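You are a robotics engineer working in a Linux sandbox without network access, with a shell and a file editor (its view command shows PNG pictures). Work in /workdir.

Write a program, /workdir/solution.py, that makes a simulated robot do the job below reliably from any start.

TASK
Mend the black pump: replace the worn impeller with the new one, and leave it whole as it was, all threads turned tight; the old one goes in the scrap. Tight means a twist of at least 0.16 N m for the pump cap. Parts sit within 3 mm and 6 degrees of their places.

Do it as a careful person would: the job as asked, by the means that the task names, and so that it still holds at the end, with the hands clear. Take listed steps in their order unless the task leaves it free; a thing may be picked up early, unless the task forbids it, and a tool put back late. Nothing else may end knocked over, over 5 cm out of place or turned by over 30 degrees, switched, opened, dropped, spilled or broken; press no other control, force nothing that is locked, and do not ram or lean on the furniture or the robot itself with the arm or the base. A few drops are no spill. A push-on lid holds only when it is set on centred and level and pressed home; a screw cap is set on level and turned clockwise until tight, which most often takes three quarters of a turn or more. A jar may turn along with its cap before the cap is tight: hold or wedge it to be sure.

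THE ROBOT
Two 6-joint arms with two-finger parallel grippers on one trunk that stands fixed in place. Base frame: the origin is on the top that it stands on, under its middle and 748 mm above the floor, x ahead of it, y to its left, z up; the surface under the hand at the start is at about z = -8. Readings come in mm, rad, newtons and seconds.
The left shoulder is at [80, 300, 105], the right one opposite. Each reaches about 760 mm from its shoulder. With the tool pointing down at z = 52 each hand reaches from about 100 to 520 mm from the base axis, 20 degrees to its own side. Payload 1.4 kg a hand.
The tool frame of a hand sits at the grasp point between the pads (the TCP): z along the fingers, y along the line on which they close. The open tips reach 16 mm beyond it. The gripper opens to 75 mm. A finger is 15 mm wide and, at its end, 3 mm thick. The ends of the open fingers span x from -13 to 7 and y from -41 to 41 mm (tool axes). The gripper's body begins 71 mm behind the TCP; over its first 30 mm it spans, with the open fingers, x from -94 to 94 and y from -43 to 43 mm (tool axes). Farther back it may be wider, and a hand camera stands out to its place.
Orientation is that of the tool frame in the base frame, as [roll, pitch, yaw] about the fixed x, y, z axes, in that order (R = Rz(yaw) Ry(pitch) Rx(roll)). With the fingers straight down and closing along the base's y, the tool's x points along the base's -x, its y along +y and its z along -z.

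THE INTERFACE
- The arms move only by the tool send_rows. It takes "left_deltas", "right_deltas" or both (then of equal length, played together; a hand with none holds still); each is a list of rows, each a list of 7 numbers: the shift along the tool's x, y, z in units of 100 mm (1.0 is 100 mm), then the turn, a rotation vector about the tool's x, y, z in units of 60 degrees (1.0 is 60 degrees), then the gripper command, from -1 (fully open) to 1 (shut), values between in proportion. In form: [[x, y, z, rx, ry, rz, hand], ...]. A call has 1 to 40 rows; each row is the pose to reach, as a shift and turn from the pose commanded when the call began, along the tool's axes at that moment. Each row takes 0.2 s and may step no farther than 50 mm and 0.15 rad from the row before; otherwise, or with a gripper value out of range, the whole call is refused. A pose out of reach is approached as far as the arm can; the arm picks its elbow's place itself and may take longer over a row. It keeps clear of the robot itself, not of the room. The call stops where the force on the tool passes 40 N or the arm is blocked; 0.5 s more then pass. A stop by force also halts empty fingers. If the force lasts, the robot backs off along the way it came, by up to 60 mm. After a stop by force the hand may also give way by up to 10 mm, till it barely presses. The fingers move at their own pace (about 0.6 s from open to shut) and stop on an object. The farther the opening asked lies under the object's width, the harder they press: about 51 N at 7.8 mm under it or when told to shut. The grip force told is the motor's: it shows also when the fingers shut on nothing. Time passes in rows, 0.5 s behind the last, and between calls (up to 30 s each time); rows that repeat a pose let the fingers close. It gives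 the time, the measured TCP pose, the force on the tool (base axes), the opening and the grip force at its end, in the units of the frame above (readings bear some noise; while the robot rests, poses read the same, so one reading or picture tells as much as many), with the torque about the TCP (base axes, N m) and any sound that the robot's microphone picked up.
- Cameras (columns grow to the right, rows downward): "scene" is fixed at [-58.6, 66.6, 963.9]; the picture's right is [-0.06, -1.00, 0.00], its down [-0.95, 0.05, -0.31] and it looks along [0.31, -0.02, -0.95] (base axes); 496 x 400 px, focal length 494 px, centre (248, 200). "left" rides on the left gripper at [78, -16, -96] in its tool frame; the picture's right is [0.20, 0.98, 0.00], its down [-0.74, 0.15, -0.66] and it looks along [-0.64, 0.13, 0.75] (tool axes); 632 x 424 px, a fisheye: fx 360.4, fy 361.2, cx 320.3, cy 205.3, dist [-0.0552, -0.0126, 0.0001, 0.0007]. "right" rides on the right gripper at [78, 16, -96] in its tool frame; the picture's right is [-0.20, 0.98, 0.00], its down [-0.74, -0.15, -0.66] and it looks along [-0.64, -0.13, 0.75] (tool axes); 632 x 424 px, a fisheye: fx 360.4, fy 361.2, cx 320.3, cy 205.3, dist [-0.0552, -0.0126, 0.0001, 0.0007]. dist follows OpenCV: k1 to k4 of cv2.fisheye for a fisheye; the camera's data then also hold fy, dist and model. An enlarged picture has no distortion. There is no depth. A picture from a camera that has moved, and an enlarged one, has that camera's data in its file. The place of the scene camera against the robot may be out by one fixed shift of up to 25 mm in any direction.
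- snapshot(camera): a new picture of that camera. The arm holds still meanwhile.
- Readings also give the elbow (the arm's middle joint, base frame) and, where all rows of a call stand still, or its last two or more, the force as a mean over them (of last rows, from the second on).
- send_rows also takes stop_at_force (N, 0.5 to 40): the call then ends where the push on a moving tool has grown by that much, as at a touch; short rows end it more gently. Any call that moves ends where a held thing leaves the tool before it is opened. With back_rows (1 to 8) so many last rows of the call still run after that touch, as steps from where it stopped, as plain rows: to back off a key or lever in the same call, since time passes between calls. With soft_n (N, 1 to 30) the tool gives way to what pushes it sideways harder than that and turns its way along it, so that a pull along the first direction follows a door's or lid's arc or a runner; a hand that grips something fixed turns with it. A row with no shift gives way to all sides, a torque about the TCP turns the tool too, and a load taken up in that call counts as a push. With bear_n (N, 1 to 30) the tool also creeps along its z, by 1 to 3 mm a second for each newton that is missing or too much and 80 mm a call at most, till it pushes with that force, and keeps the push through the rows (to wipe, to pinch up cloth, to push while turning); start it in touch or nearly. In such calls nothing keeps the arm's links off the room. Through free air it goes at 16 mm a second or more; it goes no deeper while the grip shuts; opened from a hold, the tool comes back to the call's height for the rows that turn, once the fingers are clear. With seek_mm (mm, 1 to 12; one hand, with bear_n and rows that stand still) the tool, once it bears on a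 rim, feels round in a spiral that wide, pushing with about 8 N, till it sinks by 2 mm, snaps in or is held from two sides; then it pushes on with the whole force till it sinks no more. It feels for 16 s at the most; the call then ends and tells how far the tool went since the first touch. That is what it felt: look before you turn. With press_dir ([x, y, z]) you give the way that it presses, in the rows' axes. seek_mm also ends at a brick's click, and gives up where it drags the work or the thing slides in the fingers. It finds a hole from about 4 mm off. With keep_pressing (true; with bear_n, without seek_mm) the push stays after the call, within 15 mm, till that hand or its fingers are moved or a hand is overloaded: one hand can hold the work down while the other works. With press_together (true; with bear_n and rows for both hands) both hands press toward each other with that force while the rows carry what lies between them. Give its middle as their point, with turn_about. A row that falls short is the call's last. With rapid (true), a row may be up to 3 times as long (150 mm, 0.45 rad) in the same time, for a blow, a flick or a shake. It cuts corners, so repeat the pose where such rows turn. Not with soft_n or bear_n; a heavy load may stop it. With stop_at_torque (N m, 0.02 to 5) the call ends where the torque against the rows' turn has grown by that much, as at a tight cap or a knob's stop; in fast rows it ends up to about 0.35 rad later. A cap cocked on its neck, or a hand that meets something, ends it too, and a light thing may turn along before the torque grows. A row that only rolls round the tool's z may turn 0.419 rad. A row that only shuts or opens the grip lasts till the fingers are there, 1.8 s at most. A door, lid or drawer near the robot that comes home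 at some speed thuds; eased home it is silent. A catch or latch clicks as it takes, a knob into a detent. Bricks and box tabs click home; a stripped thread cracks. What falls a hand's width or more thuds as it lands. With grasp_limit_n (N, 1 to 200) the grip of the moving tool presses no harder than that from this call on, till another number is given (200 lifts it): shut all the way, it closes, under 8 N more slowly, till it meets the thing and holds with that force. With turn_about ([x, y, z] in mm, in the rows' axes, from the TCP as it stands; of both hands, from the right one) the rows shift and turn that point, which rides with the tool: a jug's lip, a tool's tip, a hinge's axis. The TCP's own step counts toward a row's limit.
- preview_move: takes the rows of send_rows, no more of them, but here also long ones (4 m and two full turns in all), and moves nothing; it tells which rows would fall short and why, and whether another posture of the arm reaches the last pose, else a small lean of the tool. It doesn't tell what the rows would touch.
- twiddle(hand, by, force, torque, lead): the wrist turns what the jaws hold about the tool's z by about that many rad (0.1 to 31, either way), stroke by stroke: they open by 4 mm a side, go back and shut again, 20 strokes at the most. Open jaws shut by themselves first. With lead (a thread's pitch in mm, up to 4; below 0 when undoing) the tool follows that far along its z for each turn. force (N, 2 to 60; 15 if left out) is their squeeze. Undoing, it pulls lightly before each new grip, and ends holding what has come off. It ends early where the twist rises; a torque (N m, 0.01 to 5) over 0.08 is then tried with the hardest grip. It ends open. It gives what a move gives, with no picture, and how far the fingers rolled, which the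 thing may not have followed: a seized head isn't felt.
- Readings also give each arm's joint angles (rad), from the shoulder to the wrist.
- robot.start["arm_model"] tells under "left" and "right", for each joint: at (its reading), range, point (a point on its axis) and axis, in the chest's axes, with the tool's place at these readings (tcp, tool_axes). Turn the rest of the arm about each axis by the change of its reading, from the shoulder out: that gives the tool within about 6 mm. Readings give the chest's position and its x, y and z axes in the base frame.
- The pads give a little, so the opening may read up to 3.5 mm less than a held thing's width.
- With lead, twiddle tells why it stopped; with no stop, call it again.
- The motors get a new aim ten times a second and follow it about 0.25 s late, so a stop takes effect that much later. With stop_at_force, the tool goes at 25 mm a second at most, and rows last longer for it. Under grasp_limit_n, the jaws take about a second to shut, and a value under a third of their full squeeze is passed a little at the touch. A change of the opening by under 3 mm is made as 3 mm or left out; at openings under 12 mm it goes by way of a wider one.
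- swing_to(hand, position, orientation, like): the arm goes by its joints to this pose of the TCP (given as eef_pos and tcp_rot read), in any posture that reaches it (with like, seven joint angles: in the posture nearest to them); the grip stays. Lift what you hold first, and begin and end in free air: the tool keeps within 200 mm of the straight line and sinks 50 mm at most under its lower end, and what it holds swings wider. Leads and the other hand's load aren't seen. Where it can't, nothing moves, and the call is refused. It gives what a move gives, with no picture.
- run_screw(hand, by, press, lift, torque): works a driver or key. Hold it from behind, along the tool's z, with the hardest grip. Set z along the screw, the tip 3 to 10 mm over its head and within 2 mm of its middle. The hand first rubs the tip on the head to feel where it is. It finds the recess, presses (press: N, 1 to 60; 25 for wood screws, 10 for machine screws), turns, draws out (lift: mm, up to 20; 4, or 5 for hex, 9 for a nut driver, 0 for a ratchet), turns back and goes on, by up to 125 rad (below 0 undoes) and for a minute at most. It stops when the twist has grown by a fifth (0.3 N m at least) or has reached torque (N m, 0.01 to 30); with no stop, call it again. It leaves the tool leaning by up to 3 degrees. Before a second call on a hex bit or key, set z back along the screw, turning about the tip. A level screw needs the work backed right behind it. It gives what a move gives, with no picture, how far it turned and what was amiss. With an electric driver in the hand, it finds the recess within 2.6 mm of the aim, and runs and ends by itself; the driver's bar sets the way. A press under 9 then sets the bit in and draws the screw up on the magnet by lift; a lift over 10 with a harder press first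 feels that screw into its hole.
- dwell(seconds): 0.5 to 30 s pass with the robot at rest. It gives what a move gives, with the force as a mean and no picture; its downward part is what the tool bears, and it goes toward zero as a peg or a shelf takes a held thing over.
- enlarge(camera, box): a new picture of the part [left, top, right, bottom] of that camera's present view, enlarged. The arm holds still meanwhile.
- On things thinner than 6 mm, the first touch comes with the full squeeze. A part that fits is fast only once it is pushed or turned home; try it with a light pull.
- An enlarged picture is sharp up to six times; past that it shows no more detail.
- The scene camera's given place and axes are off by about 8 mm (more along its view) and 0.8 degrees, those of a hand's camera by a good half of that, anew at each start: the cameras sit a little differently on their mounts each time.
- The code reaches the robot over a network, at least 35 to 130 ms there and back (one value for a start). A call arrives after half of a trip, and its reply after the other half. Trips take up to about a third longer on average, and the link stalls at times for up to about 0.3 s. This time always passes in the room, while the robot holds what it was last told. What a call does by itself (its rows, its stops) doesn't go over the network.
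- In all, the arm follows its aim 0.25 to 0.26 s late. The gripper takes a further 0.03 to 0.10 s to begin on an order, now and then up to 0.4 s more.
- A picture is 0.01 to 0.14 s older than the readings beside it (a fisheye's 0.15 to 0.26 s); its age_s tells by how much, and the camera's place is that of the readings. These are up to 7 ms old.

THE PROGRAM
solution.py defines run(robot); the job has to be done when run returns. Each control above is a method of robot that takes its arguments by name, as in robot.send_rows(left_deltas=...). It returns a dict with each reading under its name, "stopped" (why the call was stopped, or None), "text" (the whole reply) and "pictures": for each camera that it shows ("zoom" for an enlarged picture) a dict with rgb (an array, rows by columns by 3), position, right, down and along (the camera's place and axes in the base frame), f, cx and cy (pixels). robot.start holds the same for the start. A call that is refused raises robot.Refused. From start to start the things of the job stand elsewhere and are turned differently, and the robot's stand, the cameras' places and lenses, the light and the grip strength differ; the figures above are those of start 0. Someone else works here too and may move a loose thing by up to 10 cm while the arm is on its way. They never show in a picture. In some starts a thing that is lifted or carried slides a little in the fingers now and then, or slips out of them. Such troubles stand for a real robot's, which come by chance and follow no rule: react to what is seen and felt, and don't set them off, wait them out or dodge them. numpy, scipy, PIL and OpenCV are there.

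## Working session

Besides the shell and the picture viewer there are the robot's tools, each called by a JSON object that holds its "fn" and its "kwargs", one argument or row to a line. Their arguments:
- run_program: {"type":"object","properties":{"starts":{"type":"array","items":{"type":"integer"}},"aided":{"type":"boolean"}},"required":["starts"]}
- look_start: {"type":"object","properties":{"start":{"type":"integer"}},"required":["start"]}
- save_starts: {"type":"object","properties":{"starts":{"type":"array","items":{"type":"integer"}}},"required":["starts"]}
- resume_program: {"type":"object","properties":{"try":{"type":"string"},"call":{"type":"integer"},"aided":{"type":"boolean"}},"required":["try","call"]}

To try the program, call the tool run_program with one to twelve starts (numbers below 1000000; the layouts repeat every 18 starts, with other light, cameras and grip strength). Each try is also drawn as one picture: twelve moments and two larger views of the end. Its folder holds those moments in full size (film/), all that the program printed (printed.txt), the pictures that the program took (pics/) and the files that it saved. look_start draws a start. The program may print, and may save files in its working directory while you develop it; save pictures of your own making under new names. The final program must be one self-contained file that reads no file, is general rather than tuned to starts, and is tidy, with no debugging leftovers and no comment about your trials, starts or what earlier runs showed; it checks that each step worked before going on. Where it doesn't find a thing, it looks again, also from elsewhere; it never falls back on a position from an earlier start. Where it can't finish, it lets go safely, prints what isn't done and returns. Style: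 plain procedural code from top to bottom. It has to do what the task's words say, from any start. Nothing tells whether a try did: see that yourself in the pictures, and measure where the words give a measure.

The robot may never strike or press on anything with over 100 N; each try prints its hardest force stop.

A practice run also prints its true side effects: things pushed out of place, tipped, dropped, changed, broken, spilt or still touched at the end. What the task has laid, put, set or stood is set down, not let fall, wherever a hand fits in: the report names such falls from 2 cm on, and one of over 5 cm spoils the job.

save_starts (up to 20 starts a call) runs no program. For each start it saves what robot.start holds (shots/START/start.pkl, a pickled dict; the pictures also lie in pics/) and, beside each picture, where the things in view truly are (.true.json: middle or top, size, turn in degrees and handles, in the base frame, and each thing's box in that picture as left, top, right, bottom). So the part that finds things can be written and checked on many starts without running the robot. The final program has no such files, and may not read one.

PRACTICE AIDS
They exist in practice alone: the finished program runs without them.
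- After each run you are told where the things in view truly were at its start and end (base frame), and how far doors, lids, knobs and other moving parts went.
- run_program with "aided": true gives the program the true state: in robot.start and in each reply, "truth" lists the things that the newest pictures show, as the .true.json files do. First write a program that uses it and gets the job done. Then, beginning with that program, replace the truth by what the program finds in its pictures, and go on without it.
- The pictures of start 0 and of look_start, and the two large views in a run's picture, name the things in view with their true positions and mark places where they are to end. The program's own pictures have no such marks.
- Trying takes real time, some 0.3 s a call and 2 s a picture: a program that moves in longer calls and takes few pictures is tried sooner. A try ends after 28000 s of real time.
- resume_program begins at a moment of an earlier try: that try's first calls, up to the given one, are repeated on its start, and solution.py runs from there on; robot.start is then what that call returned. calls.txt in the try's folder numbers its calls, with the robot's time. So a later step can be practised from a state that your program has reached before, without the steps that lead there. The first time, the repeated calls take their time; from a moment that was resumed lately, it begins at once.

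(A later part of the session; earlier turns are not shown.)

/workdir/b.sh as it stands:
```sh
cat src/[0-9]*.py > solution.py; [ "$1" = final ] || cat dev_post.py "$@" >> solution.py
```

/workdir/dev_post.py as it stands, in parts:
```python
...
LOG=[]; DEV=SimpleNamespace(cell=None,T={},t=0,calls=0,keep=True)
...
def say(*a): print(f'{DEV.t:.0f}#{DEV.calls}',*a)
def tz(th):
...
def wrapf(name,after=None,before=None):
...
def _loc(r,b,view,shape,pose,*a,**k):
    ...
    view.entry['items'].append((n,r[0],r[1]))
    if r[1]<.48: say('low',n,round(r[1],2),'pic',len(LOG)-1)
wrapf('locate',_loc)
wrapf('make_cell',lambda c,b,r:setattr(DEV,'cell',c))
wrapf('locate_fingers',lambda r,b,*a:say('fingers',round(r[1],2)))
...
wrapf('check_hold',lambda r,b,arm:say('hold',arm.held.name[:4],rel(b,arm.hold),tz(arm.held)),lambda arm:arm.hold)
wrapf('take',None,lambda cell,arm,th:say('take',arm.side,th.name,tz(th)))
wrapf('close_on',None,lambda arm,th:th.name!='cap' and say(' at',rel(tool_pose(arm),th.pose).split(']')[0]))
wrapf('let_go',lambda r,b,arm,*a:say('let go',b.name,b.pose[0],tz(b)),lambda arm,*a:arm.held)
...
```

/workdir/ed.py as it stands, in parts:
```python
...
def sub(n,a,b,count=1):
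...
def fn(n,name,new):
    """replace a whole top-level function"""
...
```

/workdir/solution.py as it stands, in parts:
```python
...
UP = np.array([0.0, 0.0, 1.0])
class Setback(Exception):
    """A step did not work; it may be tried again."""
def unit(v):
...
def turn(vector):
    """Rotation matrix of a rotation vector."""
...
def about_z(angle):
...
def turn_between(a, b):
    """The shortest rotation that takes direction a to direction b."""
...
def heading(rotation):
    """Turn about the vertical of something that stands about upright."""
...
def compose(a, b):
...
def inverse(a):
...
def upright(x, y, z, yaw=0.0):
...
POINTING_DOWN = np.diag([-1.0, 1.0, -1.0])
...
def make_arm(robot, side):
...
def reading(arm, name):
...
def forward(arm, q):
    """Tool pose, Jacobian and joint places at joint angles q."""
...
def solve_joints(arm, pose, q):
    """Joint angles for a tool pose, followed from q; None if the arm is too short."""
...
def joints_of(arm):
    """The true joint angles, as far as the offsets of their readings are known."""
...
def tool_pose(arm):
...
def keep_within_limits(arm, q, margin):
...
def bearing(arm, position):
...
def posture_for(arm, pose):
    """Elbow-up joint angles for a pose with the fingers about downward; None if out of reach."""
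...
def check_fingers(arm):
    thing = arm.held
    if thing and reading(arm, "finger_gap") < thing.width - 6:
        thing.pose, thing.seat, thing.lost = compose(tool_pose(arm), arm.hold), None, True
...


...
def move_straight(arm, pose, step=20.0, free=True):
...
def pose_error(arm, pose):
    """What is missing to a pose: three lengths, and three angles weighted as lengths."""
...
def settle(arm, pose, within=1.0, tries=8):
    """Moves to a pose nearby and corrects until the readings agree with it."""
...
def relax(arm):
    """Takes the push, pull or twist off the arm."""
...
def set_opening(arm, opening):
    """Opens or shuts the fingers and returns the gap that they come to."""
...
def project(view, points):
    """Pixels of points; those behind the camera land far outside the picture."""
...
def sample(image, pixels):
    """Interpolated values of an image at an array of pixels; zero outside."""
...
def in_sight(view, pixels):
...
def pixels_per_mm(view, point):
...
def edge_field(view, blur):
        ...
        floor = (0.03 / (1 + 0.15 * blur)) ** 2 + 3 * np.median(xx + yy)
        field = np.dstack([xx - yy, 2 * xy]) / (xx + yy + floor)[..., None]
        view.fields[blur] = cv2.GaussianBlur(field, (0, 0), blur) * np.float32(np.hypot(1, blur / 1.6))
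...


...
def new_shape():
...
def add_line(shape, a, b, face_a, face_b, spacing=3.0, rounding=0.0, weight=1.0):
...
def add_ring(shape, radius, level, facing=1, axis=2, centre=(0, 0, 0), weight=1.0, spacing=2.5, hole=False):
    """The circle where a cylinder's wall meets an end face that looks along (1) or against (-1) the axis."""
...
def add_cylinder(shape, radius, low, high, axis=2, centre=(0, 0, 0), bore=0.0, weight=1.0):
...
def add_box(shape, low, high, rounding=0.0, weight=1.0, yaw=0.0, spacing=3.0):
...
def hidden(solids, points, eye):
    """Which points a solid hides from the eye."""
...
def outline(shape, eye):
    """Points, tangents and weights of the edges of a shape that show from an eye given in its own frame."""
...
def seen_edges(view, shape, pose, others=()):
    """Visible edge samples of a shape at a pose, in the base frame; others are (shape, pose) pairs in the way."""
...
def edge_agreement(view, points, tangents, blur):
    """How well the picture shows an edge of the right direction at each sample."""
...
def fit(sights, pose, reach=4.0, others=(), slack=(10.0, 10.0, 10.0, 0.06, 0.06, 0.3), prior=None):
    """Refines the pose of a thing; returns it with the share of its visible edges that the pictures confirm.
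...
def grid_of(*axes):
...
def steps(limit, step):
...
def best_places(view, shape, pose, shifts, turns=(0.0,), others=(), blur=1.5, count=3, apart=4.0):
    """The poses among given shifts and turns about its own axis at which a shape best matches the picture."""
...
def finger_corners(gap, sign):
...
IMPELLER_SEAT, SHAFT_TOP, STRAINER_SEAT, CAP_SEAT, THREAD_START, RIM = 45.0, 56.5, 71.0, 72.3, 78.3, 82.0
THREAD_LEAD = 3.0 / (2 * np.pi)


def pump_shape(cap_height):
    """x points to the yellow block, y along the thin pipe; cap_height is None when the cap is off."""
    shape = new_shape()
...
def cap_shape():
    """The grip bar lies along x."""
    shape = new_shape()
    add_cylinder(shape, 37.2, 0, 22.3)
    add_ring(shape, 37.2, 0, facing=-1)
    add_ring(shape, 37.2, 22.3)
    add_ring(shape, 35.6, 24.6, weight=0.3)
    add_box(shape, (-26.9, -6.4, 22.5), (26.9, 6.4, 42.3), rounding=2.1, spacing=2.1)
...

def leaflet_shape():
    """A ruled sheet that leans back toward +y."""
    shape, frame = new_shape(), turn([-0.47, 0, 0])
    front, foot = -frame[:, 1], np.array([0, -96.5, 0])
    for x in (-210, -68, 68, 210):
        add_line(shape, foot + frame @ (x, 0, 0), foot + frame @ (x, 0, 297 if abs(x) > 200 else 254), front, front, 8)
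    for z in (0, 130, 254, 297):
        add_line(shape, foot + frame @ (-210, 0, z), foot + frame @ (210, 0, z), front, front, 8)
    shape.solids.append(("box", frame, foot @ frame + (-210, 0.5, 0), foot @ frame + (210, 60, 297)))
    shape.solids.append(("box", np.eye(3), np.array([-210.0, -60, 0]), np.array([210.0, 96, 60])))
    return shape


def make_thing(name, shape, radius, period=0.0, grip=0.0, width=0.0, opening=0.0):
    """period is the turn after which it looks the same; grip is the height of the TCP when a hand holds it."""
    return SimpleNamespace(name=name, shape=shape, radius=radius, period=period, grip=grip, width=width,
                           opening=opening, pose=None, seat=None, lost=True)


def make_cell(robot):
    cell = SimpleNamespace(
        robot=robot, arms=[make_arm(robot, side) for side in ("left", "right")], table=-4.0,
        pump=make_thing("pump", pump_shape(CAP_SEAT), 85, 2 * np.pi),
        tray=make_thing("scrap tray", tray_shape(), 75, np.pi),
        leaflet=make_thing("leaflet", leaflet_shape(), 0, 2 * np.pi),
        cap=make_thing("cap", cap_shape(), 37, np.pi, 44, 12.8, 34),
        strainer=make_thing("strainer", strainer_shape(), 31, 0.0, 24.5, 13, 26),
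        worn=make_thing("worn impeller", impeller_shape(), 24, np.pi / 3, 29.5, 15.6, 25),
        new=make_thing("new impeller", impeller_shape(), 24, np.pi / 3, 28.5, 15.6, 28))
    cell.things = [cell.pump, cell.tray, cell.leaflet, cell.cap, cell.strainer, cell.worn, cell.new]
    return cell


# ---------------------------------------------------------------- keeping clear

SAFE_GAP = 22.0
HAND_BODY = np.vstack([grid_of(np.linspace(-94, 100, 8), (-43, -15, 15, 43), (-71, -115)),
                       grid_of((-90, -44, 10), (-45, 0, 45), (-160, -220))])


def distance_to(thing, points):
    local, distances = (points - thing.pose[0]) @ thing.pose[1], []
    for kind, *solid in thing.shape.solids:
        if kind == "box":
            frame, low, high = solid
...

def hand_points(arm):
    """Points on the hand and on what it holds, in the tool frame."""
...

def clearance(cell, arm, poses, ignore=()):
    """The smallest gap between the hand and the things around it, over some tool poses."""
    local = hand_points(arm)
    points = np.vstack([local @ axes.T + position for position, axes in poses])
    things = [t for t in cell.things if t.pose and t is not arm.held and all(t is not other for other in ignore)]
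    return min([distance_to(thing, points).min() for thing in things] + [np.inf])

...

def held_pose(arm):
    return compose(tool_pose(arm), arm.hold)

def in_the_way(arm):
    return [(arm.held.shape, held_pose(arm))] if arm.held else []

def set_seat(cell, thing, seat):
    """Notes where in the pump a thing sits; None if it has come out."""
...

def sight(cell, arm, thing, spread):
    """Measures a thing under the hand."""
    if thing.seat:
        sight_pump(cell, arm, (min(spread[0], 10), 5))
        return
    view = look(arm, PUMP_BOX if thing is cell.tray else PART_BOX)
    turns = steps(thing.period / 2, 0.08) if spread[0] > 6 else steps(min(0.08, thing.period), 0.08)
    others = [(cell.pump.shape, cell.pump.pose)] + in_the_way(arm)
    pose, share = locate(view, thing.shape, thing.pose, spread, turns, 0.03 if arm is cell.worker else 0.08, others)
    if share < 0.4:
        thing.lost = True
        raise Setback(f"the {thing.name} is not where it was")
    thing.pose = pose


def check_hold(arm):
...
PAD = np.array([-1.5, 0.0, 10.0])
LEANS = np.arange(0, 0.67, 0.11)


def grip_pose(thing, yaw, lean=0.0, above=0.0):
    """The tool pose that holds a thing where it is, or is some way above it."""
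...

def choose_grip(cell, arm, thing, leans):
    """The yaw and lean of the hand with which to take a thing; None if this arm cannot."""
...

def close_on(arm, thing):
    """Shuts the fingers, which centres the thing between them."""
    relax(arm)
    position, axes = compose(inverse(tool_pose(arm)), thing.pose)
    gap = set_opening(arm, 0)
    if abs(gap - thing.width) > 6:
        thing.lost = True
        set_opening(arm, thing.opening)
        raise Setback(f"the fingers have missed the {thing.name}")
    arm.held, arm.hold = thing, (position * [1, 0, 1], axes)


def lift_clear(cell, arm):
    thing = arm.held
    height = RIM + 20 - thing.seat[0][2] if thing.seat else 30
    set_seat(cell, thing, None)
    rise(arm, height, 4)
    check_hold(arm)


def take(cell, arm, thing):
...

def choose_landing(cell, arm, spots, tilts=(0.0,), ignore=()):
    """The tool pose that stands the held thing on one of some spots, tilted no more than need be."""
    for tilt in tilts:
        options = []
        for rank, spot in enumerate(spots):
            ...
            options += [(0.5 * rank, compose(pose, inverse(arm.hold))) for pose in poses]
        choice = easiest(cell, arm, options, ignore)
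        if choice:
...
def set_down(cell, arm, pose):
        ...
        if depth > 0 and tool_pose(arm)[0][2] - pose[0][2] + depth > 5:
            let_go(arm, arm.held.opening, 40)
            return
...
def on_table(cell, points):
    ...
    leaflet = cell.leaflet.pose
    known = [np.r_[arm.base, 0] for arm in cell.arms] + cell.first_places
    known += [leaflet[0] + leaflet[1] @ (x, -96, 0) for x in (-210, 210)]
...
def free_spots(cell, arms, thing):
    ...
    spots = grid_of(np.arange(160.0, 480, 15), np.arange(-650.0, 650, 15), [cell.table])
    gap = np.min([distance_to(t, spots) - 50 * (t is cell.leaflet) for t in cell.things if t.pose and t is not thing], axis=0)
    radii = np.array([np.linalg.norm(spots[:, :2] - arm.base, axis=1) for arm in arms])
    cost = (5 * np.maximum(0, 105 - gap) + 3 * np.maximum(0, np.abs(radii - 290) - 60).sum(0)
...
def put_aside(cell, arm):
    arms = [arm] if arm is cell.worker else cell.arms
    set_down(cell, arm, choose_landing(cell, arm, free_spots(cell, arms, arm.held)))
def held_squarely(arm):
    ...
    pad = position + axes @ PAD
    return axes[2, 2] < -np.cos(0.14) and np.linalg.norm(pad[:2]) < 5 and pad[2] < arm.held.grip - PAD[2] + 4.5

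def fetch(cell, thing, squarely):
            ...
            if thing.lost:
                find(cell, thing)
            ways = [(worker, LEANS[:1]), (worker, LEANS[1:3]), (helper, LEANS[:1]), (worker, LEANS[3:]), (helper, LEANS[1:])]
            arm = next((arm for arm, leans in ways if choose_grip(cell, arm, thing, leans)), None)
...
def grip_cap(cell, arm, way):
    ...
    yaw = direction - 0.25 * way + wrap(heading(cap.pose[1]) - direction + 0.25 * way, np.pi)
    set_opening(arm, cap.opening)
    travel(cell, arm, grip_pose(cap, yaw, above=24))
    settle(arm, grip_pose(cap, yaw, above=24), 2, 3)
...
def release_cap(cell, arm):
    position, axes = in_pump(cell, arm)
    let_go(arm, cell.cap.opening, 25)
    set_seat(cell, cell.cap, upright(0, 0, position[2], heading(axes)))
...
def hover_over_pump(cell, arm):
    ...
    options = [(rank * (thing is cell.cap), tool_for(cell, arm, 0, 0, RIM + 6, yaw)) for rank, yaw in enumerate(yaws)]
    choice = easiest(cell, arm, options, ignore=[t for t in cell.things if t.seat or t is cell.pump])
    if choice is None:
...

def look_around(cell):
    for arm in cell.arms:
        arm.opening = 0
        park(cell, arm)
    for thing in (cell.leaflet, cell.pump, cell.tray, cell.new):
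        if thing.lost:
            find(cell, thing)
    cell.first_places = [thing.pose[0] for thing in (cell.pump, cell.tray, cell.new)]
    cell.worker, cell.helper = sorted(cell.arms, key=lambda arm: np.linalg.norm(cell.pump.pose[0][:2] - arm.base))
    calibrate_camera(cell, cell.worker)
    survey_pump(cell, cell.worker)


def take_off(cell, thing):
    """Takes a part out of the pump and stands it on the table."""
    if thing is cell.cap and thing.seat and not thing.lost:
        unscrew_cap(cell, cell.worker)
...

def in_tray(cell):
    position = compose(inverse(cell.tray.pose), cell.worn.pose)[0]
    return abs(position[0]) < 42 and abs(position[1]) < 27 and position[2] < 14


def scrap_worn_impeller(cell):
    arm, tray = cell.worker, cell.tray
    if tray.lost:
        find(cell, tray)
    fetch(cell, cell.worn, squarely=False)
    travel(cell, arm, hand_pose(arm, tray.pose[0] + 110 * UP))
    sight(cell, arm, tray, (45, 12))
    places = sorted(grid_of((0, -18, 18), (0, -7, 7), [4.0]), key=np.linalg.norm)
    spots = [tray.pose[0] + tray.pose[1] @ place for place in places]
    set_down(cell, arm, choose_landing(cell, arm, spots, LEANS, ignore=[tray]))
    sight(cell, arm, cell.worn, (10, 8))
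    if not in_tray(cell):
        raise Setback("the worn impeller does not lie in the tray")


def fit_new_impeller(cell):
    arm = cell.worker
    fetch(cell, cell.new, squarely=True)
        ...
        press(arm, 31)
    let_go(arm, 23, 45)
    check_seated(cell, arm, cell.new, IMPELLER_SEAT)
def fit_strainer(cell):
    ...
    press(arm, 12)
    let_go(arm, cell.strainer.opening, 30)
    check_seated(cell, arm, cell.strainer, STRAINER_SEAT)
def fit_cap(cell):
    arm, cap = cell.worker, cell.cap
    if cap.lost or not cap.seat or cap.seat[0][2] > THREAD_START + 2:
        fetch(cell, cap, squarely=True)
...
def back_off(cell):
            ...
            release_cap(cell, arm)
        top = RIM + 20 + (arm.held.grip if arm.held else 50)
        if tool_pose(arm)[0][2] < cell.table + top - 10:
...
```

```bash
cd /workdir && mkdir -p bak && cp -r src bak/src_042 && python3 - <<'E'
exec(open('/workdir/ed.py').read())
fn('50','leaflet_shape','''
def leaflet_shape():
    """A ruled sheet on a stand that leans back toward +y; its last panel shows the pump from above."""
    shape, frame = new_shape(), turn([-0.47, 0, 0])
    front, foot = -frame[:, 1], np.array([0, -96.5, 0])
    lines = [((x, 0), (x, 297)) for x in (-210, 210)] + [((x, 7), (x, 263)) for x in (-68, 68)]
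    lines += [((-210, z), (210, z)) for z in (0, 135, 263, 297)]
    lines += [((x, 16), (x, 93)) for x in (73, 196)] + [((73, z), (196, z)) for z in (16, 93)]
    for (x0, z0), (x1, z1) in lines:
        add_line(shape, foot + frame @ (x0, 0, z0), foot + frame @ (x1, 0, z1), front, front, 8)
    shape.solids.append(("box", frame, foot @ frame + (-210, 0.5, 0), foot @ frame + (210, 60, 297)))
    shape.solids.append(("box", np.eye(3), np.array([-210.0, -60, 0]), np.array([210.0, 96, 60])))
    return shape


def stand_shape(arms):
    """The robot's own post and the plates under its arms."""
    shape = new_shape()
    add_cylinder(shape, 56, -10, 90)
    add_cylinder(shape, 35, 90, 600)
    for arm in arms:
        add_box(shape, np.r_[arm.base - (36, 100), -10], np.r_[arm.base + (36, 100), 20])
    return shape
''')
fn('50','make_thing','''
def make_grip(level, width, opening, facing=1, side=0.0):
    """Where the pads close on a part, from its top (facing 1) or its underside (-1), and how wide it is there."""
    return SimpleNamespace(level=level, width=width, opening=opening, facing=facing, side=side)


def make_thing(name, shape, radius=0, period=2 * np.pi, tint=None, top=None, under=None):
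    """period is the turn after which it looks the same; seat will be its pose in the pump while it is there."""
    return SimpleNamespace(name=name, shape=shape, radius=radius, period=period, tint=tint,
                           top=top, under=under, grip=top, pose=None, seat=None, lost=True)
''')
fn('50','make_cell','''
def make_cell(robot):
    arms = [make_arm(robot, side) for side in ("left", "right")]
    cell = SimpleNamespace(
        robot=robot, arms=arms, worker=arms[0], helper=arms[1], table=-4.0, landmarks=[],
        stand=make_thing("robot's stand", stand_shape(arms)),
        leaflet=make_thing("leaflet", leaflet_shape()),
        pump=make_thing("pump", pump_shape(CAP_SEAT)),
        tray=make_thing("scrap tray", tray_shape(), 75, np.pi, RED),
        cap=make_thing("cap", cap_shape(), 37, np.pi, PALE, make_grip(34, 12.8, 34), make_grip(6, 5, 24, -1, 35)),
        strainer=make_thing("strainer", strainer_shape(), 31, 0.0, BLUE, make_grip(14.5, 13, 26), make_grip(2, 61, 75, -1)),
        worn=make_thing("worn impeller", impeller_shape(), 24, np.pi / 3, BROWN, make_grip(19.5, 15.6, 25), make_grip(2, 48, 64, -1)),
        new=make_thing("new impeller", impeller_shape(), 24, np.pi / 3, PALE, make_grip(18.5, 15.6, 28), make_grip(2, 48, 64, -1)))
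    cell.stand.pose, cell.stand.lost = upright(0, 0, 0), False
    cell.things = [cell.stand, cell.leaflet, cell.pump, cell.tray, cell.cap, cell.strainer, cell.worn, cell.new]
    return cell


def points_of(shape, pose):
    return shape.edges[:, :3] @ pose[1].T + pose[0]


def tilt_of(axes):
    return np.arccos(np.clip(axes[2, 2], -1, 1))
''')
sub('50','''THREAD_LEAD = 3.0 / (2 * np.pi)
''','''THREAD_LEAD = 3.0 / (2 * np.pi)
# Tints: the least and the greatest values of log(red / green) and log(red / blue).
RED, BROWN = ((0.28, 0.25), (3, 3)), ((0.0, 0.15), (0.45, 1.0))
PALE, BLUE = ((-0.35, -0.6), (0.17, 0.42)), ((-3, -3), (0.0, -0.12))
''')
sub('50','''    add_cylinder(shape, 37.2, 0, 22.3)
    add_ring(shape, 37.2, 0, facing=-1)
''','''    add_cylinder(shape, 37.2, 0, 22.3)
    add_ring(shape, 37.2, 0, facing=-1)
    add_ring(shape, 33.7, 0, facing=-1, weight=0.5, hole=True)
''')
sub('10','reading(arm, "finger_gap") < thing.width - 6','reading(arm, "finger_gap") < max(1.0, thing.grip.width - 6)')
fn('10','rise','''
def rise(arm, height, step=10.0, free=True, way=UP):
    """Moves straight up by that height, or by as much of it as is in reach."""
    position, axes = tool_pose(arm)
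    for part in np.linspace(1, 0.1, 10):
        pose = position + part * height * way, axes
        if solve_joints(arm, pose, joints_of(arm)) is not None:
            move_straight(arm, pose, step, free)
            return
''')
sub('55','''def distance_to(thing, points):
    local, distances = (points - thing.pose[0]) @ thing.pose[1], []
    for kind, *solid in thing.shape.solids:''','''def distance_to(solids, pose, points):
    local, distances = (points - pose[0]) @ pose[1], []
    for kind, *solid in solids:''')
sub('55','''(-160, -220))])
''','''(-160, -220))])
HAND_SOLIDS = [("box", np.eye(3), HAND_BODY.min(0), HAND_BODY.max(0))]
''')
fn('55','hand_points','''
def hand_points(arm, poses):
    """Points on the hand and on what it holds, at some tool poses."""
    local = [HAND_BODY] + [finger_corners(arm.opening, sign).reshape(-1, 3) for sign in (1, -1)]
    if arm.held:
        local.append(points_of(arm.held.shape, arm.hold)[::12])
    return np.vstack([np.vstack(local) @ axes.T + position for position, axes in poses])


def other_arm(cell, arm):
    return cell.helper if arm is cell.worker else cell.worker


def obstacles(cell, arm, ignore=()):
    """Solids and poses of all that this arm's hand has to keep clear of."""
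    things = [t for t in cell.things if t.pose and all(t is not other for other in (arm.held, *ignore))]
    return [(t.shape.solids, t.pose) for t in things] + [(HAND_SOLIDS, tool_pose(other_arm(cell, arm)))]
''')
fn('55','clearance','''
def clearance(cell, arm, poses, ignore=()):
    """The smallest gap between the hand and the things around it, over some tool poses."""
    points = hand_points(arm, poses)
    return min(distance_to(*obstacle, points).min() for obstacle in obstacles(cell, arm, ignore))
''')
# ---- skills
fn('70','sight','''
def sight(cell, arm, thing, spread):
    """Measures a thing under the hand."""
    if thing.seat:
        sight_pump(cell, arm, (min(spread[0], 10), 5))
        return
    view, rough = look(arm, PUMP_BOX if thing is cell.tray else PART_BOX), spread[0] > 6
    turns = steps(thing.period / 2 if rough else min(0.08, thing.period), 0.08)
    others = [(cell.pump.shape, cell.pump.pose)] + in_the_way(arm)
    pose, share = locate(view, thing.shape, thing.pose, spread, turns, 0.12 if rough and thing.grip else 0.04, others)
    if share < 0.4:
        thing.lost = True
        raise Setback(f"the {thing.name} is not where it was")
    thing.pose = pose
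''')
sub('70','LEANS = np.arange(0, 0.67, 0.11)','LEANS = sorted(steps(1.5, 0.11), key=abs)')
fn('70','grip_pose','''
def grip_pose(thing, yaw, lean=0.0, short=0.0):
    """The tool pose that holds a thing where it is, or stands some way short of that."""
    grip, axis = thing.grip, thing.pose[1][:, 2]
    axes = turn_between(UP, grip.facing * axis) @ about_z(yaw) @ turn([0, -lean, 0]) @ POINTING_DOWN
    level = grip.level + 3 * abs(lean) * (grip is thing.top)
    return thing.pose[0] + level * axis - axes @ (PAD + [0, grip.side, short]), axes
''')
fn('70','easiest','''
def easiest(cell, arm, options, floor, ignore=()):
    """Of (cost, tool pose, ...) options, the cheapest that the arm reaches with room around it; else None."""
    ranked = []
    for cost, pose, *rest in options:
        heights = hand_points(arm, [pose])[:, 2] - floor
        q = posture_for(arm, pose) if heights[:len(HAND_BODY)].min() > 14 and (arm.held or heights.min() > 2) else None
        if q is None or np.any(q != keep_within_limits(arm, q, 0.1)):
            continue
        beyond = pose[0] + about_z(bearing(arm, pose[0])) @ [12, 0, 15]
        gap = clearance(cell, arm, [pose], ignore)
        if gap > 2 and solve_joints(arm, (beyond, pose[1]), q) is not None:
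            ranked.append((cost + 0.3 * abs(q[5]) + 0.1 * max(0, SAFE_GAP - gap), q, (pose, *rest)))
    ranked.sort(key=lambda entry: entry[0])
    return next((option for _, q, option in ranked[:25] if passes_own_body(arm, [q])), None)
''')
fn('70','choose_grip','''
def choose_grip(cell, arm, thing, most_lean=1.6):
    """The yaw and the least lean of the hand with which to take a thing; None if this arm cannot."""
    direction, floor = bearing(arm, thing.pose[0]), points_of(thing.shape, thing.pose)[:, 2].min()
    if thing.grip is cell.cap.top:
        yaws = heading(thing.pose[1]) + np.array([0, np.pi])
    else:
        yaws = direction + steps(3.0, 0.25)
    for lean in [lean for lean in LEANS if abs(lean) <= most_lean]:
        options = [(0, grip_pose(thing, yaw, lean), yaw, lean) for yaw in yaws]
        choice = easiest(cell, arm, options, min(floor, cell.table + 20), [thing, cell.pump] if thing.seat else [thing])
        if choice:
            return choice[1:]
    return None
''')
fn('70','close_on','''
def close_on(arm, thing):
    """Shuts the fingers, which centres the thing between them."""
    relax(arm)
    position, axes = compose(inverse(tool_pose(arm)), thing.pose)
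    grip, gap = thing.grip, set_opening(arm, 0)
    if not max(1.0, grip.width - 6) < gap < grip.width + 6:
        thing.lost = True
        set_opening(arm, grip.opening)
        raise Setback(f"the fingers have missed the {thing.name}")
    position[1] = grip.side - grip.level * axes[1, 2]
    arm.held, arm.hold = thing, (position, axes)
''')
fn('70','lift_clear','''
def lift_clear(cell, arm):
    thing = arm.held
    height = RIM + 20 - points_of(thing.shape, thing.seat)[:, 2].min() if thing.seat else 30
    set_seat(cell, thing, None)
    rise(arm, height, 4)
    check_hold(arm)
''')
fn('70','take','''
def grasp(cell, arm, thing):
    """Closes in on a thing by sight and grips it."""
    set_opening(arm, thing.grip.opening)
    for short, spread in ((55, (36, 12)), (30, None)):
        stance = choose_grip(cell, arm, thing)
        if stance is None:
            raise Setback(f"the {arm.side} hand cannot get at the {thing.name}")
        travel(cell, arm, grip_pose(thing, *stance, short))
        if spread:
            sight(cell, arm, thing, spread)
    settle(arm, grip_pose(thing, *stance, 18), 1.5)
    sight(cell, arm, thing, (5, 4))
    settle(arm, grip_pose(thing, *stance, 12), 1.2)
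    move_straight(arm, grip_pose(thing, *stance), 2.0)
    settle(arm, grip_pose(thing, *stance), 1.5, 4)
    close_on(arm, thing)
''')
fn('70','let_go','''
def let_go(arm, distance):
    relax(arm)
    thing = arm.held
    thing.pose, thing.lost = held_pose(arm), False
    set_opening(arm, thing.grip.opening)
    rise(arm, distance, 5, way=-tool_pose(arm)[1][:, 2])
''')
sub('70','def choose_landing(cell, arm, spots, tilts=(0.0,), ignore=()):','def choose_landing(cell, arm, spots, ignore=()):')
sub('70','    for tilt in tilts:\n','    for tilt in np.arange(0, 0.7, 0.11):\n')
sub('70','choice = easiest(cell, arm, options, ignore)','choice = easiest(cell, arm, options, cell.table, ignore)')
sub('70','let_go(arm, arm.held.opening, 40)','let_go(arm, 40)')
sub('70','cell.first_places','cell.landmarks')
sub('70','''    gap = np.min([distance_to(t, spots) - 50 * (t is cell.leaflet) for t in cell.things if t.pose and t is not thing], axis=0)
''','''    gap = np.min([distance_to(*obstacle, spots + lift * UP) - 0.5 * lift
                  for obstacle in obstacles(cell, arms[0]) for lift in (0, 100, 200)], axis=0)
''')
sub('70','arms = [arm] if arm is cell.worker else cell.arms','arms = [arm] if arm is cell.worker else [arm, cell.worker]')
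sub('70','pad[2] < arm.held.grip - PAD[2] + 4.5','pad[2] < arm.held.top.level + 4.5')
fn('70','fetch','''
def turn_over(cell, giver):
    """Holds out a thing that was taken from its underside, and has the other hand take it by its top."""
    thing, taker = giver.held, other_arm(cell, giver)
    toward = turn_between(UP, unit(np.r_[taker.base - giver.base, 0]))
    meeting = np.r_[(giver.base + taker.base) / 2 + (190, 0), cell.table + 280]
    options = [(0, compose((meeting, toward @ about_z(spin)), inverse(giver.hold))) for spin in steps(3.0, 0.25)]
    choice = easiest(cell, giver, options, cell.table)
    if choice is None:
        raise Setback(f"the {giver.side} hand cannot hold out the {thing.name}")
    park(cell, taker)
    travel(cell, giver, choice[0])
    try:
        thing.pose, thing.grip, giver.held = held_pose(giver), thing.top, None
        grasp(cell, taker, thing)
    finally:
        thing.grip, giver.held = thing.under, thing
    let_go(giver, 50)
    thing.grip = thing.top
    park(cell, giver)
    check_hold(taker)


def pick_up(cell, thing):
    """Lifts a thing with the working hand if that can take it about straight, else with the hand that can."""
    worker, helper = cell.worker, cell.helper
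    if thing.lost:
        find(cell, thing)
    thing.grip = thing.top if tilt_of(thing.pose[1]) < 1.1 else thing.under
    ways = [(worker, 0.25), (helper, 0.0), (worker, 0.7), (helper, 0.7), (worker, 1.6), (helper, 1.6)]
    arm = next((arm for arm, most_lean in ways if choose_grip(cell, arm, thing, most_lean)), None)
    if arm is None:
        thing.lost = True
        raise Setback(f"neither hand can get at the {thing.name}")
    park(cell, other_arm(cell, arm))
    grasp(cell, arm, thing)
    lift_clear(cell, arm)


def fetch(cell, thing, squarely):
    """Gets a thing into the working hand, top up; to sit squarely there it may have to be set down and taken again."""
    for _ in range(8):
        arm = next((arm for arm in cell.arms if arm.held), None)
        if arm is None:
            pick_up(cell, thing)
        elif thing.grip is thing.under:
            turn_over(cell, arm)
        elif arm is cell.worker and (held_squarely(arm) or not squarely):
            return
        else:
            put_aside(cell, arm)
            park(cell, cell.helper)
    raise Setback(f"the {thing.name} will not sit well in the fingers")
''')
# ---- job
sub('80','set_opening(arm, cap.opening)','set_opening(arm, cap.top.opening)')
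sub('80','above=24','short=24',2)
sub('80','let_go(arm, cell.cap.opening, 25)','let_go(arm, 25)')
sub('80','let_go(arm, 23, 45)','let_go(arm, 45)')
sub('50','make_grip(18.5, 15.6, 28)','make_grip(18.5, 15.6, 26)')
sub('80','let_go(arm, cell.strainer.opening, 30)','let_go(arm, 30)')
sub('80','easiest(cell, arm, options, ignore=[t for','easiest(cell, arm, options, cell.table, [t for')
sub('80','(arm.held.grip if arm.held else 50)','(arm.held.top.level + 10 if arm.held else 50)')
fn('80','look_around','''
def look_around(cell):
    for arm in cell.arms:
        if arm.mount is None:
            calibrate_camera(cell, arm)
    if cell.pump.lost or not cell.cap.seat:
        cell.pump.pose, cell.pump.lost = None, True
        find(cell, cell.pump)
        cell.worker, cell.helper = sorted(cell.arms, key=lambda arm: np.linalg.norm(cell.pump.pose[0][:2] - arm.base))
        park(cell, cell.helper)
        survey_pump(cell, cell.worker)
    find(cell, cell.leaflet, cell.tray, cell.new)
    cell.landmarks = [thing.pose[0] for thing in (cell.pump, cell.tray, cell.new)]
''')
fn('80','in_tray','''
def in_tray(cell):
    points = points_of(cell.worn.shape, compose(inverse(cell.tray.pose), cell.worn.pose))
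    return np.all(np.abs(points[:, :2]) < (64, 49)) and points[:, 2].min() < 20
''')
fn('80','scrap_worn_impeller','''
def scrap_worn_impeller(cell):
    arm, tray = cell.worker, cell.tray
    find(cell, tray, cell.worn)
    if not arm.held and in_tray(cell):
        return
    fetch(cell, cell.worn, squarely=False)
    travel(cell, arm, hand_pose(arm, tray.pose[0] + 110 * UP))
    sight(cell, arm, tray, (30, 1))
    places = sorted(grid_of((0, -18, 18), (0, -7, 7), [4.0]), key=np.linalg.norm)
    spots = [tray.pose[0] + tray.pose[1] @ place for place in places]
    set_down(cell, arm, choose_landing(cell, arm, spots, ignore=[tray]))
    sight(cell, arm, cell.worn, (10, 8))
    sight(cell, arm, tray, (6, 1))
    if not in_tray(cell):
        raise Setback("the worn impeller does not lie in the tray")
''')
open('/workdir/src/65_find.py','w').write('''# ---------------------------------------------------------------- searching the table

TILE = 90.0
ROLLS = (-1.4, -0.85, -0.4, 0.0, 0.4, 0.85, 1.4)


def held_pose(arm):
    return compose(tool_pose(arm), arm.hold)


def in_the_way(arm):
    return [(arm.held.shape, held_pose(arm))] if arm.held else []


def panorama(cell, arm, position):
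    """Pictures from a hand that rolls round at one place; each notes where it was taken."""
    views = []
    park(cell, other_arm(cell, arm))
    if not arm.held:
        set_opening(arm, 0)
    for roll in ROLLS:
        q = lean_to_reach(arm, hand_pose(arm, position, roll))
        if q is not None and clearance(cell, arm, [forward(arm, q)[0]]) > 15 and passes_own_body(arm, [q]):
            travel(cell, arm, forward(arm, q)[0])
            views.append(look(arm))
            views[-1].arm, views[-1].tool = arm, forward(arm, q)[0]
    return views


def lookouts(cell, last_place):
    """Arms and places to look from: over where a thing was last, from where the hands park, and from the middle."""
    def short_of(arm, place, back):
        offset = place[:2] - arm.base
        return arm, np.r_[arm.base + unit(offset) * np.clip(np.linalg.norm(offset) - back, 150, 400), cell.table + 160]

    places = [short_of(cell.worker, last_place, back) for back in (60, 180)] if last_place is not None else []
    places += [(arm, parking_place(arm)) for arm in (cell.worker, cell.helper)]
    middle = np.array([250.0, 0, 0]) if cell.pump.lost else cell.pump.pose[0]
    return places + [short_of(arm, middle, 200 if cell.pump.lost else 30) for arm in (cell.worker, cell.helper)]


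def scan(cell, view, thing, tiles, rotations, step):
    """The best (score, pose) matches of a thing that rests on some tiles, among places of its colour."""
    shifts = grid_of(steps(TILE / 2, step), steps(TILE / 2, step), [0])
    smooth, found = cv2.GaussianBlur(view.tone, (0, 0), 3), []
    for tile in tiles:
        middles = tile + shifts + thing.shape.edges[:, 2].mean() * UP
        pixels = project(view, middles)
        tint = sample(smooth, pixels) @ [[1, 1], [-1, 0], [0, -1]]
        likely = in_sight(view, pixels) & np.all((tint > thing.tint[0]) & (tint < thing.tint[1]), axis=1)
        if not cell.leaflet.lost:
            origin, axes = cell.leaflet.pose
            likely &= ~hidden(cell.leaflet.shape.solids, (middles - origin) @ axes, (view.pose[0] - origin) @ axes)
        for axes in rotations if likely.any() else ():
            places = tile + shifts[likely] - (thing.shape.edges[:, :3] @ axes[2]).min() * UP
            points, tangents, weights = outline(thing.shape, (view.pose[0] - places.mean(0)) @ axes)
            pick = np.flatnonzero(weights)[::np.count_nonzero(weights) // 90 + 1]
            blur = 0.6 * step * pixels_per_mm(view, tile)
            scores = edge_agreement(view, points[pick] @ axes.T + places[:, None], tangents[pick] @ axes.T, blur) @ weights[pick]
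            found.append((scores.max() / weights[pick].sum(), (places[scores.argmax()], axes)))
    kept = []
    for score, pose in sorted(found, key=lambda entry: -entry[0]):
        if len(kept) < 5 and all(np.linalg.norm(pose[0] - other[0]) > 30 for _, other in kept):
            kept.append((score, pose))
    return kept


def tiles_around(place, reach, height):
    tiles = grid_of(steps(reach, TILE), steps(reach, TILE), [0])
    return np.r_[place[:2], height] + tiles[np.linalg.norm(tiles, axis=1) <= reach]


def attitudes(thing, tilts):
    """Rotations of a thing that is tipped by each of some angles, toward all sides."""
    spins = np.arange(0, max(thing.period, 0.1) - 0.01, 0.55 if any(tilts) else 0.2 if thing.radius > 50 else 0.35)
    return [about_z(side) @ turn([tilt, 0, 0]) @ about_z(spin) for tilt in tilts for spin in spins
            for side in np.linspace(0, 2 * np.pi, 1 + round(17 * np.sin(tilt)), endpoint=False)]


def pump_candidates(cell, view):
    """The pump is sought by its cap."""
    tiles = np.vstack([tiles_around(view.pose[0], 540, cell.table + CAP_SEAT + lift) for lift in (-12, 12)])
    for _, (position, _) in scan(cell, view, cell.cap, tiles, [about_z(k * np.pi / 4) for k in range(4)], 6.5):
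        ray = position + 20 * UP - view.pose[0]
        shifts = np.array([ray * k + (x, y, 0) for k, x, y in grid_of(steps(0.12, 0.04), (-4, 4), (-4, 4))])
        foot = upright(*(position - CAP_SEAT * UP))
        for pose, _ in best_places(view, cell.pump.shape, foot, shifts, steps(np.pi, 0.12), blur=4, count=2, apart=12):
            pose, share = fit([(view, cell.pump.shape)], pose, 9, slack=(30, 30, 20, 0.06, 0.06, 0.2))
            yield share * np.mean(in_sight(view, project(view, points_of(cell.pump.shape, pose)))) ** 0.5, pose


def candidates(cell, view, thing, tilts):
    if thing is cell.pump:
        return pump_candidates(cell, view)
    near = any(tilts)
    tiles = tiles_around(thing.pose[0] if near else view.pose[0], 240 if near else 630, cell.table)
    if thing.grip and thing.pose and np.linalg.norm((thing.pose[0] - cell.pump.pose[0])[:2]) < 130:
        tiles = [*tiles, *(cell.pump.pose[0] + height * UP for height in (IMPELLER_SEAT, SHAFT_TOP, STRAINER_SEAT, RIM))]
    return scan(cell, view, thing, tiles, attitudes(thing, tilts), 1.6 + 0.1 * thing.radius)


def confirm(cell, view, thing, pose):
    """Takes an enlarged picture of a candidate; gives its pose and share."""
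    travel(cell, view.arm, view.tool)
    pixels = project(view, points_of(thing.shape, pose))
    middle, half = (pixels.max(0) + pixels.min(0)) / 2, max(45, 0.7 * np.ptp(pixels, axis=0).max())
    close = look(view.arm, np.clip([middle - half, middle + half], 0, view.size).astype(int).ravel().tolist())
    others = in_the_way(view.arm) + ([] if cell.pump.lost else [(cell.pump.shape, cell.pump.pose)])
    spread = (10, 8 if thing.grip or view.arm is cell.helper or cell.pump.lost else 1)
    lean = 0.05 if tilt_of(pose[1]) < 0.2 else 0.3
    return locate(close, thing.shape, pose, spread, steps(min(0.24, thing.period), 0.08), lean, others)


def spot(cell, views, thing):
    """The pose of a thing that shows in one of the views, else None. A part that was lost may have tumbled."""
    best, best_share = None, 0.46
    for tilts in ([0], np.linspace(0.45, np.pi, 7)) if thing.grip and thing.pose else ([0],):
        found = [(score, view, pose) for view in views for score, pose in candidates(cell, view, thing, tilts)]
        for _, view, pose in sorted(found, key=lambda entry: -entry[0])[:4]:
            pose, share = confirm(cell, view, thing, pose)
            if share > best_share:
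                best, best_share = pose, share
            if best_share > 0.55:
                return best
    return best


def spot_leaflet(cell, views):
    """The leaflet is too large for one view; it stands about square to the pump."""
    shape, (origin, axes) = cell.leaflet.shape, cell.pump.pose
    places = origin + grid_of(steps(420, 12), np.arange(100, 450, 12), [0]) @ axes.T
    found = []
    for angle in steps(0.36, 0.06):
        rotation = axes @ about_z(angle)
        points, tangents = shape.edges[::5, :3] @ rotation.T + places[:, None], shape.edges[::5, 3:6] @ rotation.T
        scores = sum(edge_agreement(view, points, tangents, 6).sum(1) for view in views)
        found += [(scores[k], (places[k], rotation)) for k in np.argsort(-scores)[:3]]
    fits = []
    for _, pose in sorted(found, key=lambda entry: -entry[0])[:10]:
        sights = [(view, shape) for view in views if len(seen_edges(view, shape, pose)[0]) > 70]
        fits += [fit(sights, pose, 12, slack=(20, 20, 2, 0.01, 0.01, 0.1))] if sights else []
    pose, share = max(fits, key=lambda result: result[1], default=(None, 0))
    return pose if share > 0.35 else None


def find(cell, *things):
    """Looks for those of the things that are lost, from one place after another."""
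    lost = [thing for thing in things if thing.lost]
    for arm, position in lookouts(cell, lost[0].pose[0] if lost[0].pose else None) if lost else ():
        views = panorama(cell, arm, position)
        for thing in lost if views else ():
            pose = spot_leaflet(cell, views) if thing is cell.leaflet else spot(cell, views, thing)
            if pose:
                note_place(cell, thing, pose)
        lost = [thing for thing in lost if thing.lost]
        if not lost:
            return
    if lost:
        raise Setback(f"the {lost[0].name} is nowhere to be seen")


def set_seat(cell, thing, seat):
    """Notes where in the pump a thing sits; None if it has come out."""
    thing.seat = seat
    if seat:
        thing.pose, thing.lost = compose(cell.pump.pose, seat), False
    if thing is cell.cap:
        cell.pump.shape = pump_shape(seat[0][2] if on_thread(thing) else None)


def on_thread(cap):
    return bool(cap.seat) and np.linalg.norm(cap.seat[0][:2]) < 4 and cap.seat[0][2] < THREAD_START + 2


def note_place(cell, thing, pose):
    thing.pose, thing.lost = pose, False
    if thing.grip:
        seat = compose(inverse(cell.pump.pose), pose)
        set_seat(cell, thing, seat if np.linalg.norm(seat[0][:2]) < 40 else None)


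''')
fn('70','held_pose',''); fn('70','in_the_way',''); fn('70','set_seat','')
fn('55','park','''
def parking_place(arm):
    """Drawn in along the way that the arm stood at first, which is known to be free."""
    return np.r_[arm.base, 165] + about_z(arm.home) @ [150, 0, 0]


def park(cell, arm, roll=0.0):
    pose = hand_pose(arm, parking_place(arm), roll)
    if np.linalg.norm(pose_error(arm, pose)) > 15:
        travel(cell, arm, pose)
''')
sub('80','if thing is cell.cap and thing.seat and not thing.lost:','find(cell, thing)\n    if thing is cell.cap and on_thread(thing):')
sub('80','    if cap.lost or not cap.seat or cap.seat[0][2] > THREAD_START + 2:','    find(cell, cap)\n    if not on_thread(cap):')
sub('20','field = np.dstack([xx - yy, 2 * xy]) / (xx + yy + floor)[..., None]','field = np.dstack([xx - yy, 2 * xy]) * ((view.blocked == 0) / (xx + yy + floor))[..., None]')
# dev
d='/workdir/dev_post.py'
sub(d,"wrapf('take',None,lambda cell,arm,th:say('take',arm.side,th.name,tz(th)))","""wrapf('grasp',None,lambda cell,arm,th:say('take',arm.side,th.name,tz(th)))
wrapf('note_place',lambda r,b,cell,th,p:say('found',th.name,p[0],f'y{np.degrees(heading(p[1])):.0f}t{np.degrees(tilt_of(p[1])):.0f}',tz(th)))
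wrapf('confirm',lambda r,b,cell,v,th,p:say(' confirm',th.name[:4],r[0][0],round(r[1],2),'pic',len(LOG)-1))
wrapf('panorama',lambda r,b,cell,arm,p:say('panorama',arm.side,p,len(r),'to pic',len(LOG)-1))""")
sub(d,"    if r[1]<.48: say","    if r[1]<.48 and 'confirm' not in ''.join(traceback.format_stack()): say")
E
cat > /tmp/x.py <<'E'
def _run(robot):
    cell=make_cell(robot); persist(cell,look_around)
E
sh b.sh /tmp/x.py; python3 -c "import solution"; python3 -m pyflakes solution.py 2>&1 | head
```

```text
python3.13: No module named pyflakes
```

{"fn": "run_program", "kwargs": {
  "starts": [54,57],
  "aided": true
}}

```text
start 54: the program ran to its end; ended at 209 s after 188 calls; force stops 0; side effects: none; picture: runs/044_start54/film.png
truly, at the start (base frame, mm): new impeller middle [253.0, -163.0, 4.0], turned 133.0 degrees; pump cap middle [287.0, 86.0, 86.0], turned -56.0 degrees; scrap tray top [191.0, 251.0, -4.0], turned -117.0 degrees; scrap middle [191.0, 251.0, 5.0], turned -117.0 degrees; leaflet middle [571.0, 74.0, 125.0], turned -102.0 degrees
truly, at the end (base frame, mm): new impeller middle [253.0, -163.0, 4.0], turned 133.0 degrees; pump cap middle [287.0, 86.0, 86.0], turned -56.0 degrees; scrap tray top [191.0, 251.0, -4.0], turned -117.0 degrees; scrap middle [191.0, 251.0, 5.0], turned -117.0 degrees; leaflet middle [571.0, 74.0, 125.0], turned -102.0 degrees
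 [166s cpu 40, 0 pecks, 38 pics]

start 57: the program ran to its end; ended at 126 s after 117 calls; force stops 0; side effects: none; picture: runs/044_start57/film.png
truly, at the start (base frame, mm): new impeller middle [511.0, -306.0, 3.0], turned 14.0 degrees; pump cap middle [402.0, -195.0, 84.0], turned -40.0 degrees; scrap tray top [232.0, -121.0, -5.0], turned -22.0 degrees; scrap middle [232.0, -121.0, 3.0], turned -22.0 degrees; leaflet middle [476.0, -28.0, 124.0], turned -44.0 degrees
truly, at the end (base frame, mm): new impeller middle [511.0, -306.0, 3.0], turned 14.0 degrees; pump cap middle [402.0, -195.0, 84.0], turned -40.0 degrees; scrap tray top [232.0, -121.0, -5.0], turned -22.0 degrees; scrap middle [232.0, -121.0, 3.0], turned -22.0 degrees; leaflet middle [476.0, -28.0, 124.0], turned -44.0 degrees
 [106s cpu 28, 0 pecks, 24 pics]
```

```bash
cd /workdir && cat runs/044*/dev.txt | cut -c1-200
```

```text
8#8 fingers 0.86
17#16 fingers 0.87
45#53 panorama left [210.1 297.  165. ] 7 to pic 10
65#58  confirm pump [288.4  85.2  -6.3] 0.65 pic 11
65#58 found pump [288.4  85.2  -6.3] y-96t0 T[287, 86, 86]y-56t0
85#72 pump left [285.7  90.6  -3.6] [-0.  -0.6  0.1  0.9  1.   0.5]
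112#109 panorama left [210.1 297.  165. ] 7 to pic 21
112#109 found leaflet [572.5  84.9  -8.1] y-101t0 T[571, 74, 125]y-102t0
127#115  confirm scra [189.8 245.2 -24.7] 0.47 pic 22
130#119  confirm scra [191.2 245.  -25.5] 0.47 pic 23
133#123  confirm scra [196.4 254.6 -25.7] 0.48 pic 24
141#128  confirm scra [185.4 261.1 -25.2] 0.47 pic 25
141#128 found scrap tray [196.4 254.6 -25.7] y65t1 T[191, 251, 5]y-117t0
153#132  confirm new  [363.7  37.7  -3.6] 0.0 pic 26
155#136  confirm new  [185.6 789.5  -1.3] 0.19 pic 27
159#140  confirm new  [468.1 745.6  -2.7] 0.18 pic 28
164#144  confirm new  [264.9 772.2  -7. ] 0.15 pic 29
195#183 panorama right [ 210.1 -297.5  165. ] 7 to pic 36
209#188  confirm new  [ 252.8 -163.7   -8.6] 0.65 pic 37
209#188 found new impeller [ 252.8 -163.7   -8.6] y11t1 T[253, -163, 4]y133t0
8#8 fingers 0.69
17#16 fingers 0.71
43#53 panorama left [205.8 264.2 165. ] 7 to pic 10
63#58  confirm pump [ 392.5 -205.4    0.7] 0.6 pic 11
63#58 found pump [ 392.5 -205.4    0.7] y-41t2 T[402, -195, 84]y-40t0
83#73 pump right [ 388.7 -194.4   -8. ] [-0.  -0.3  0.6  2.5 -1.5 -4.2]
108#109 panorama right [ 210.1 -297.5  165. ] 7 to pic 21
108#109 found leaflet [453.8 -20.1  -7.4] y-42t1 T[476, -28, 124]y-44t0
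120#113  confirm scra [ 226.8 -106.8  -29.9] 0.61 pic 22
120#113 found scrap tray [ 226.8 -106.8  -29.9] y160t1 T[232, -121, 3]y-22t0
126#117  confirm new  [ 496.7 -297.8  -11.3] 0.59 pic 23
126#117 found new impeller [ 496.7 -297.8  -11.3] y15t0 T[511, -306, 3]y14t0
```

```bash
cd /workdir && python3 - <<'E'
exec(open('/workdir/ed.py').read())
sub('65',"- (thing.shape.edges[:, :3] @ axes[2]).min() * UP","- np.min(thing.shape.edges[:, :3] @ axes[2], initial=0) * UP")
E
sh b.sh
```

```text
(no output)
```

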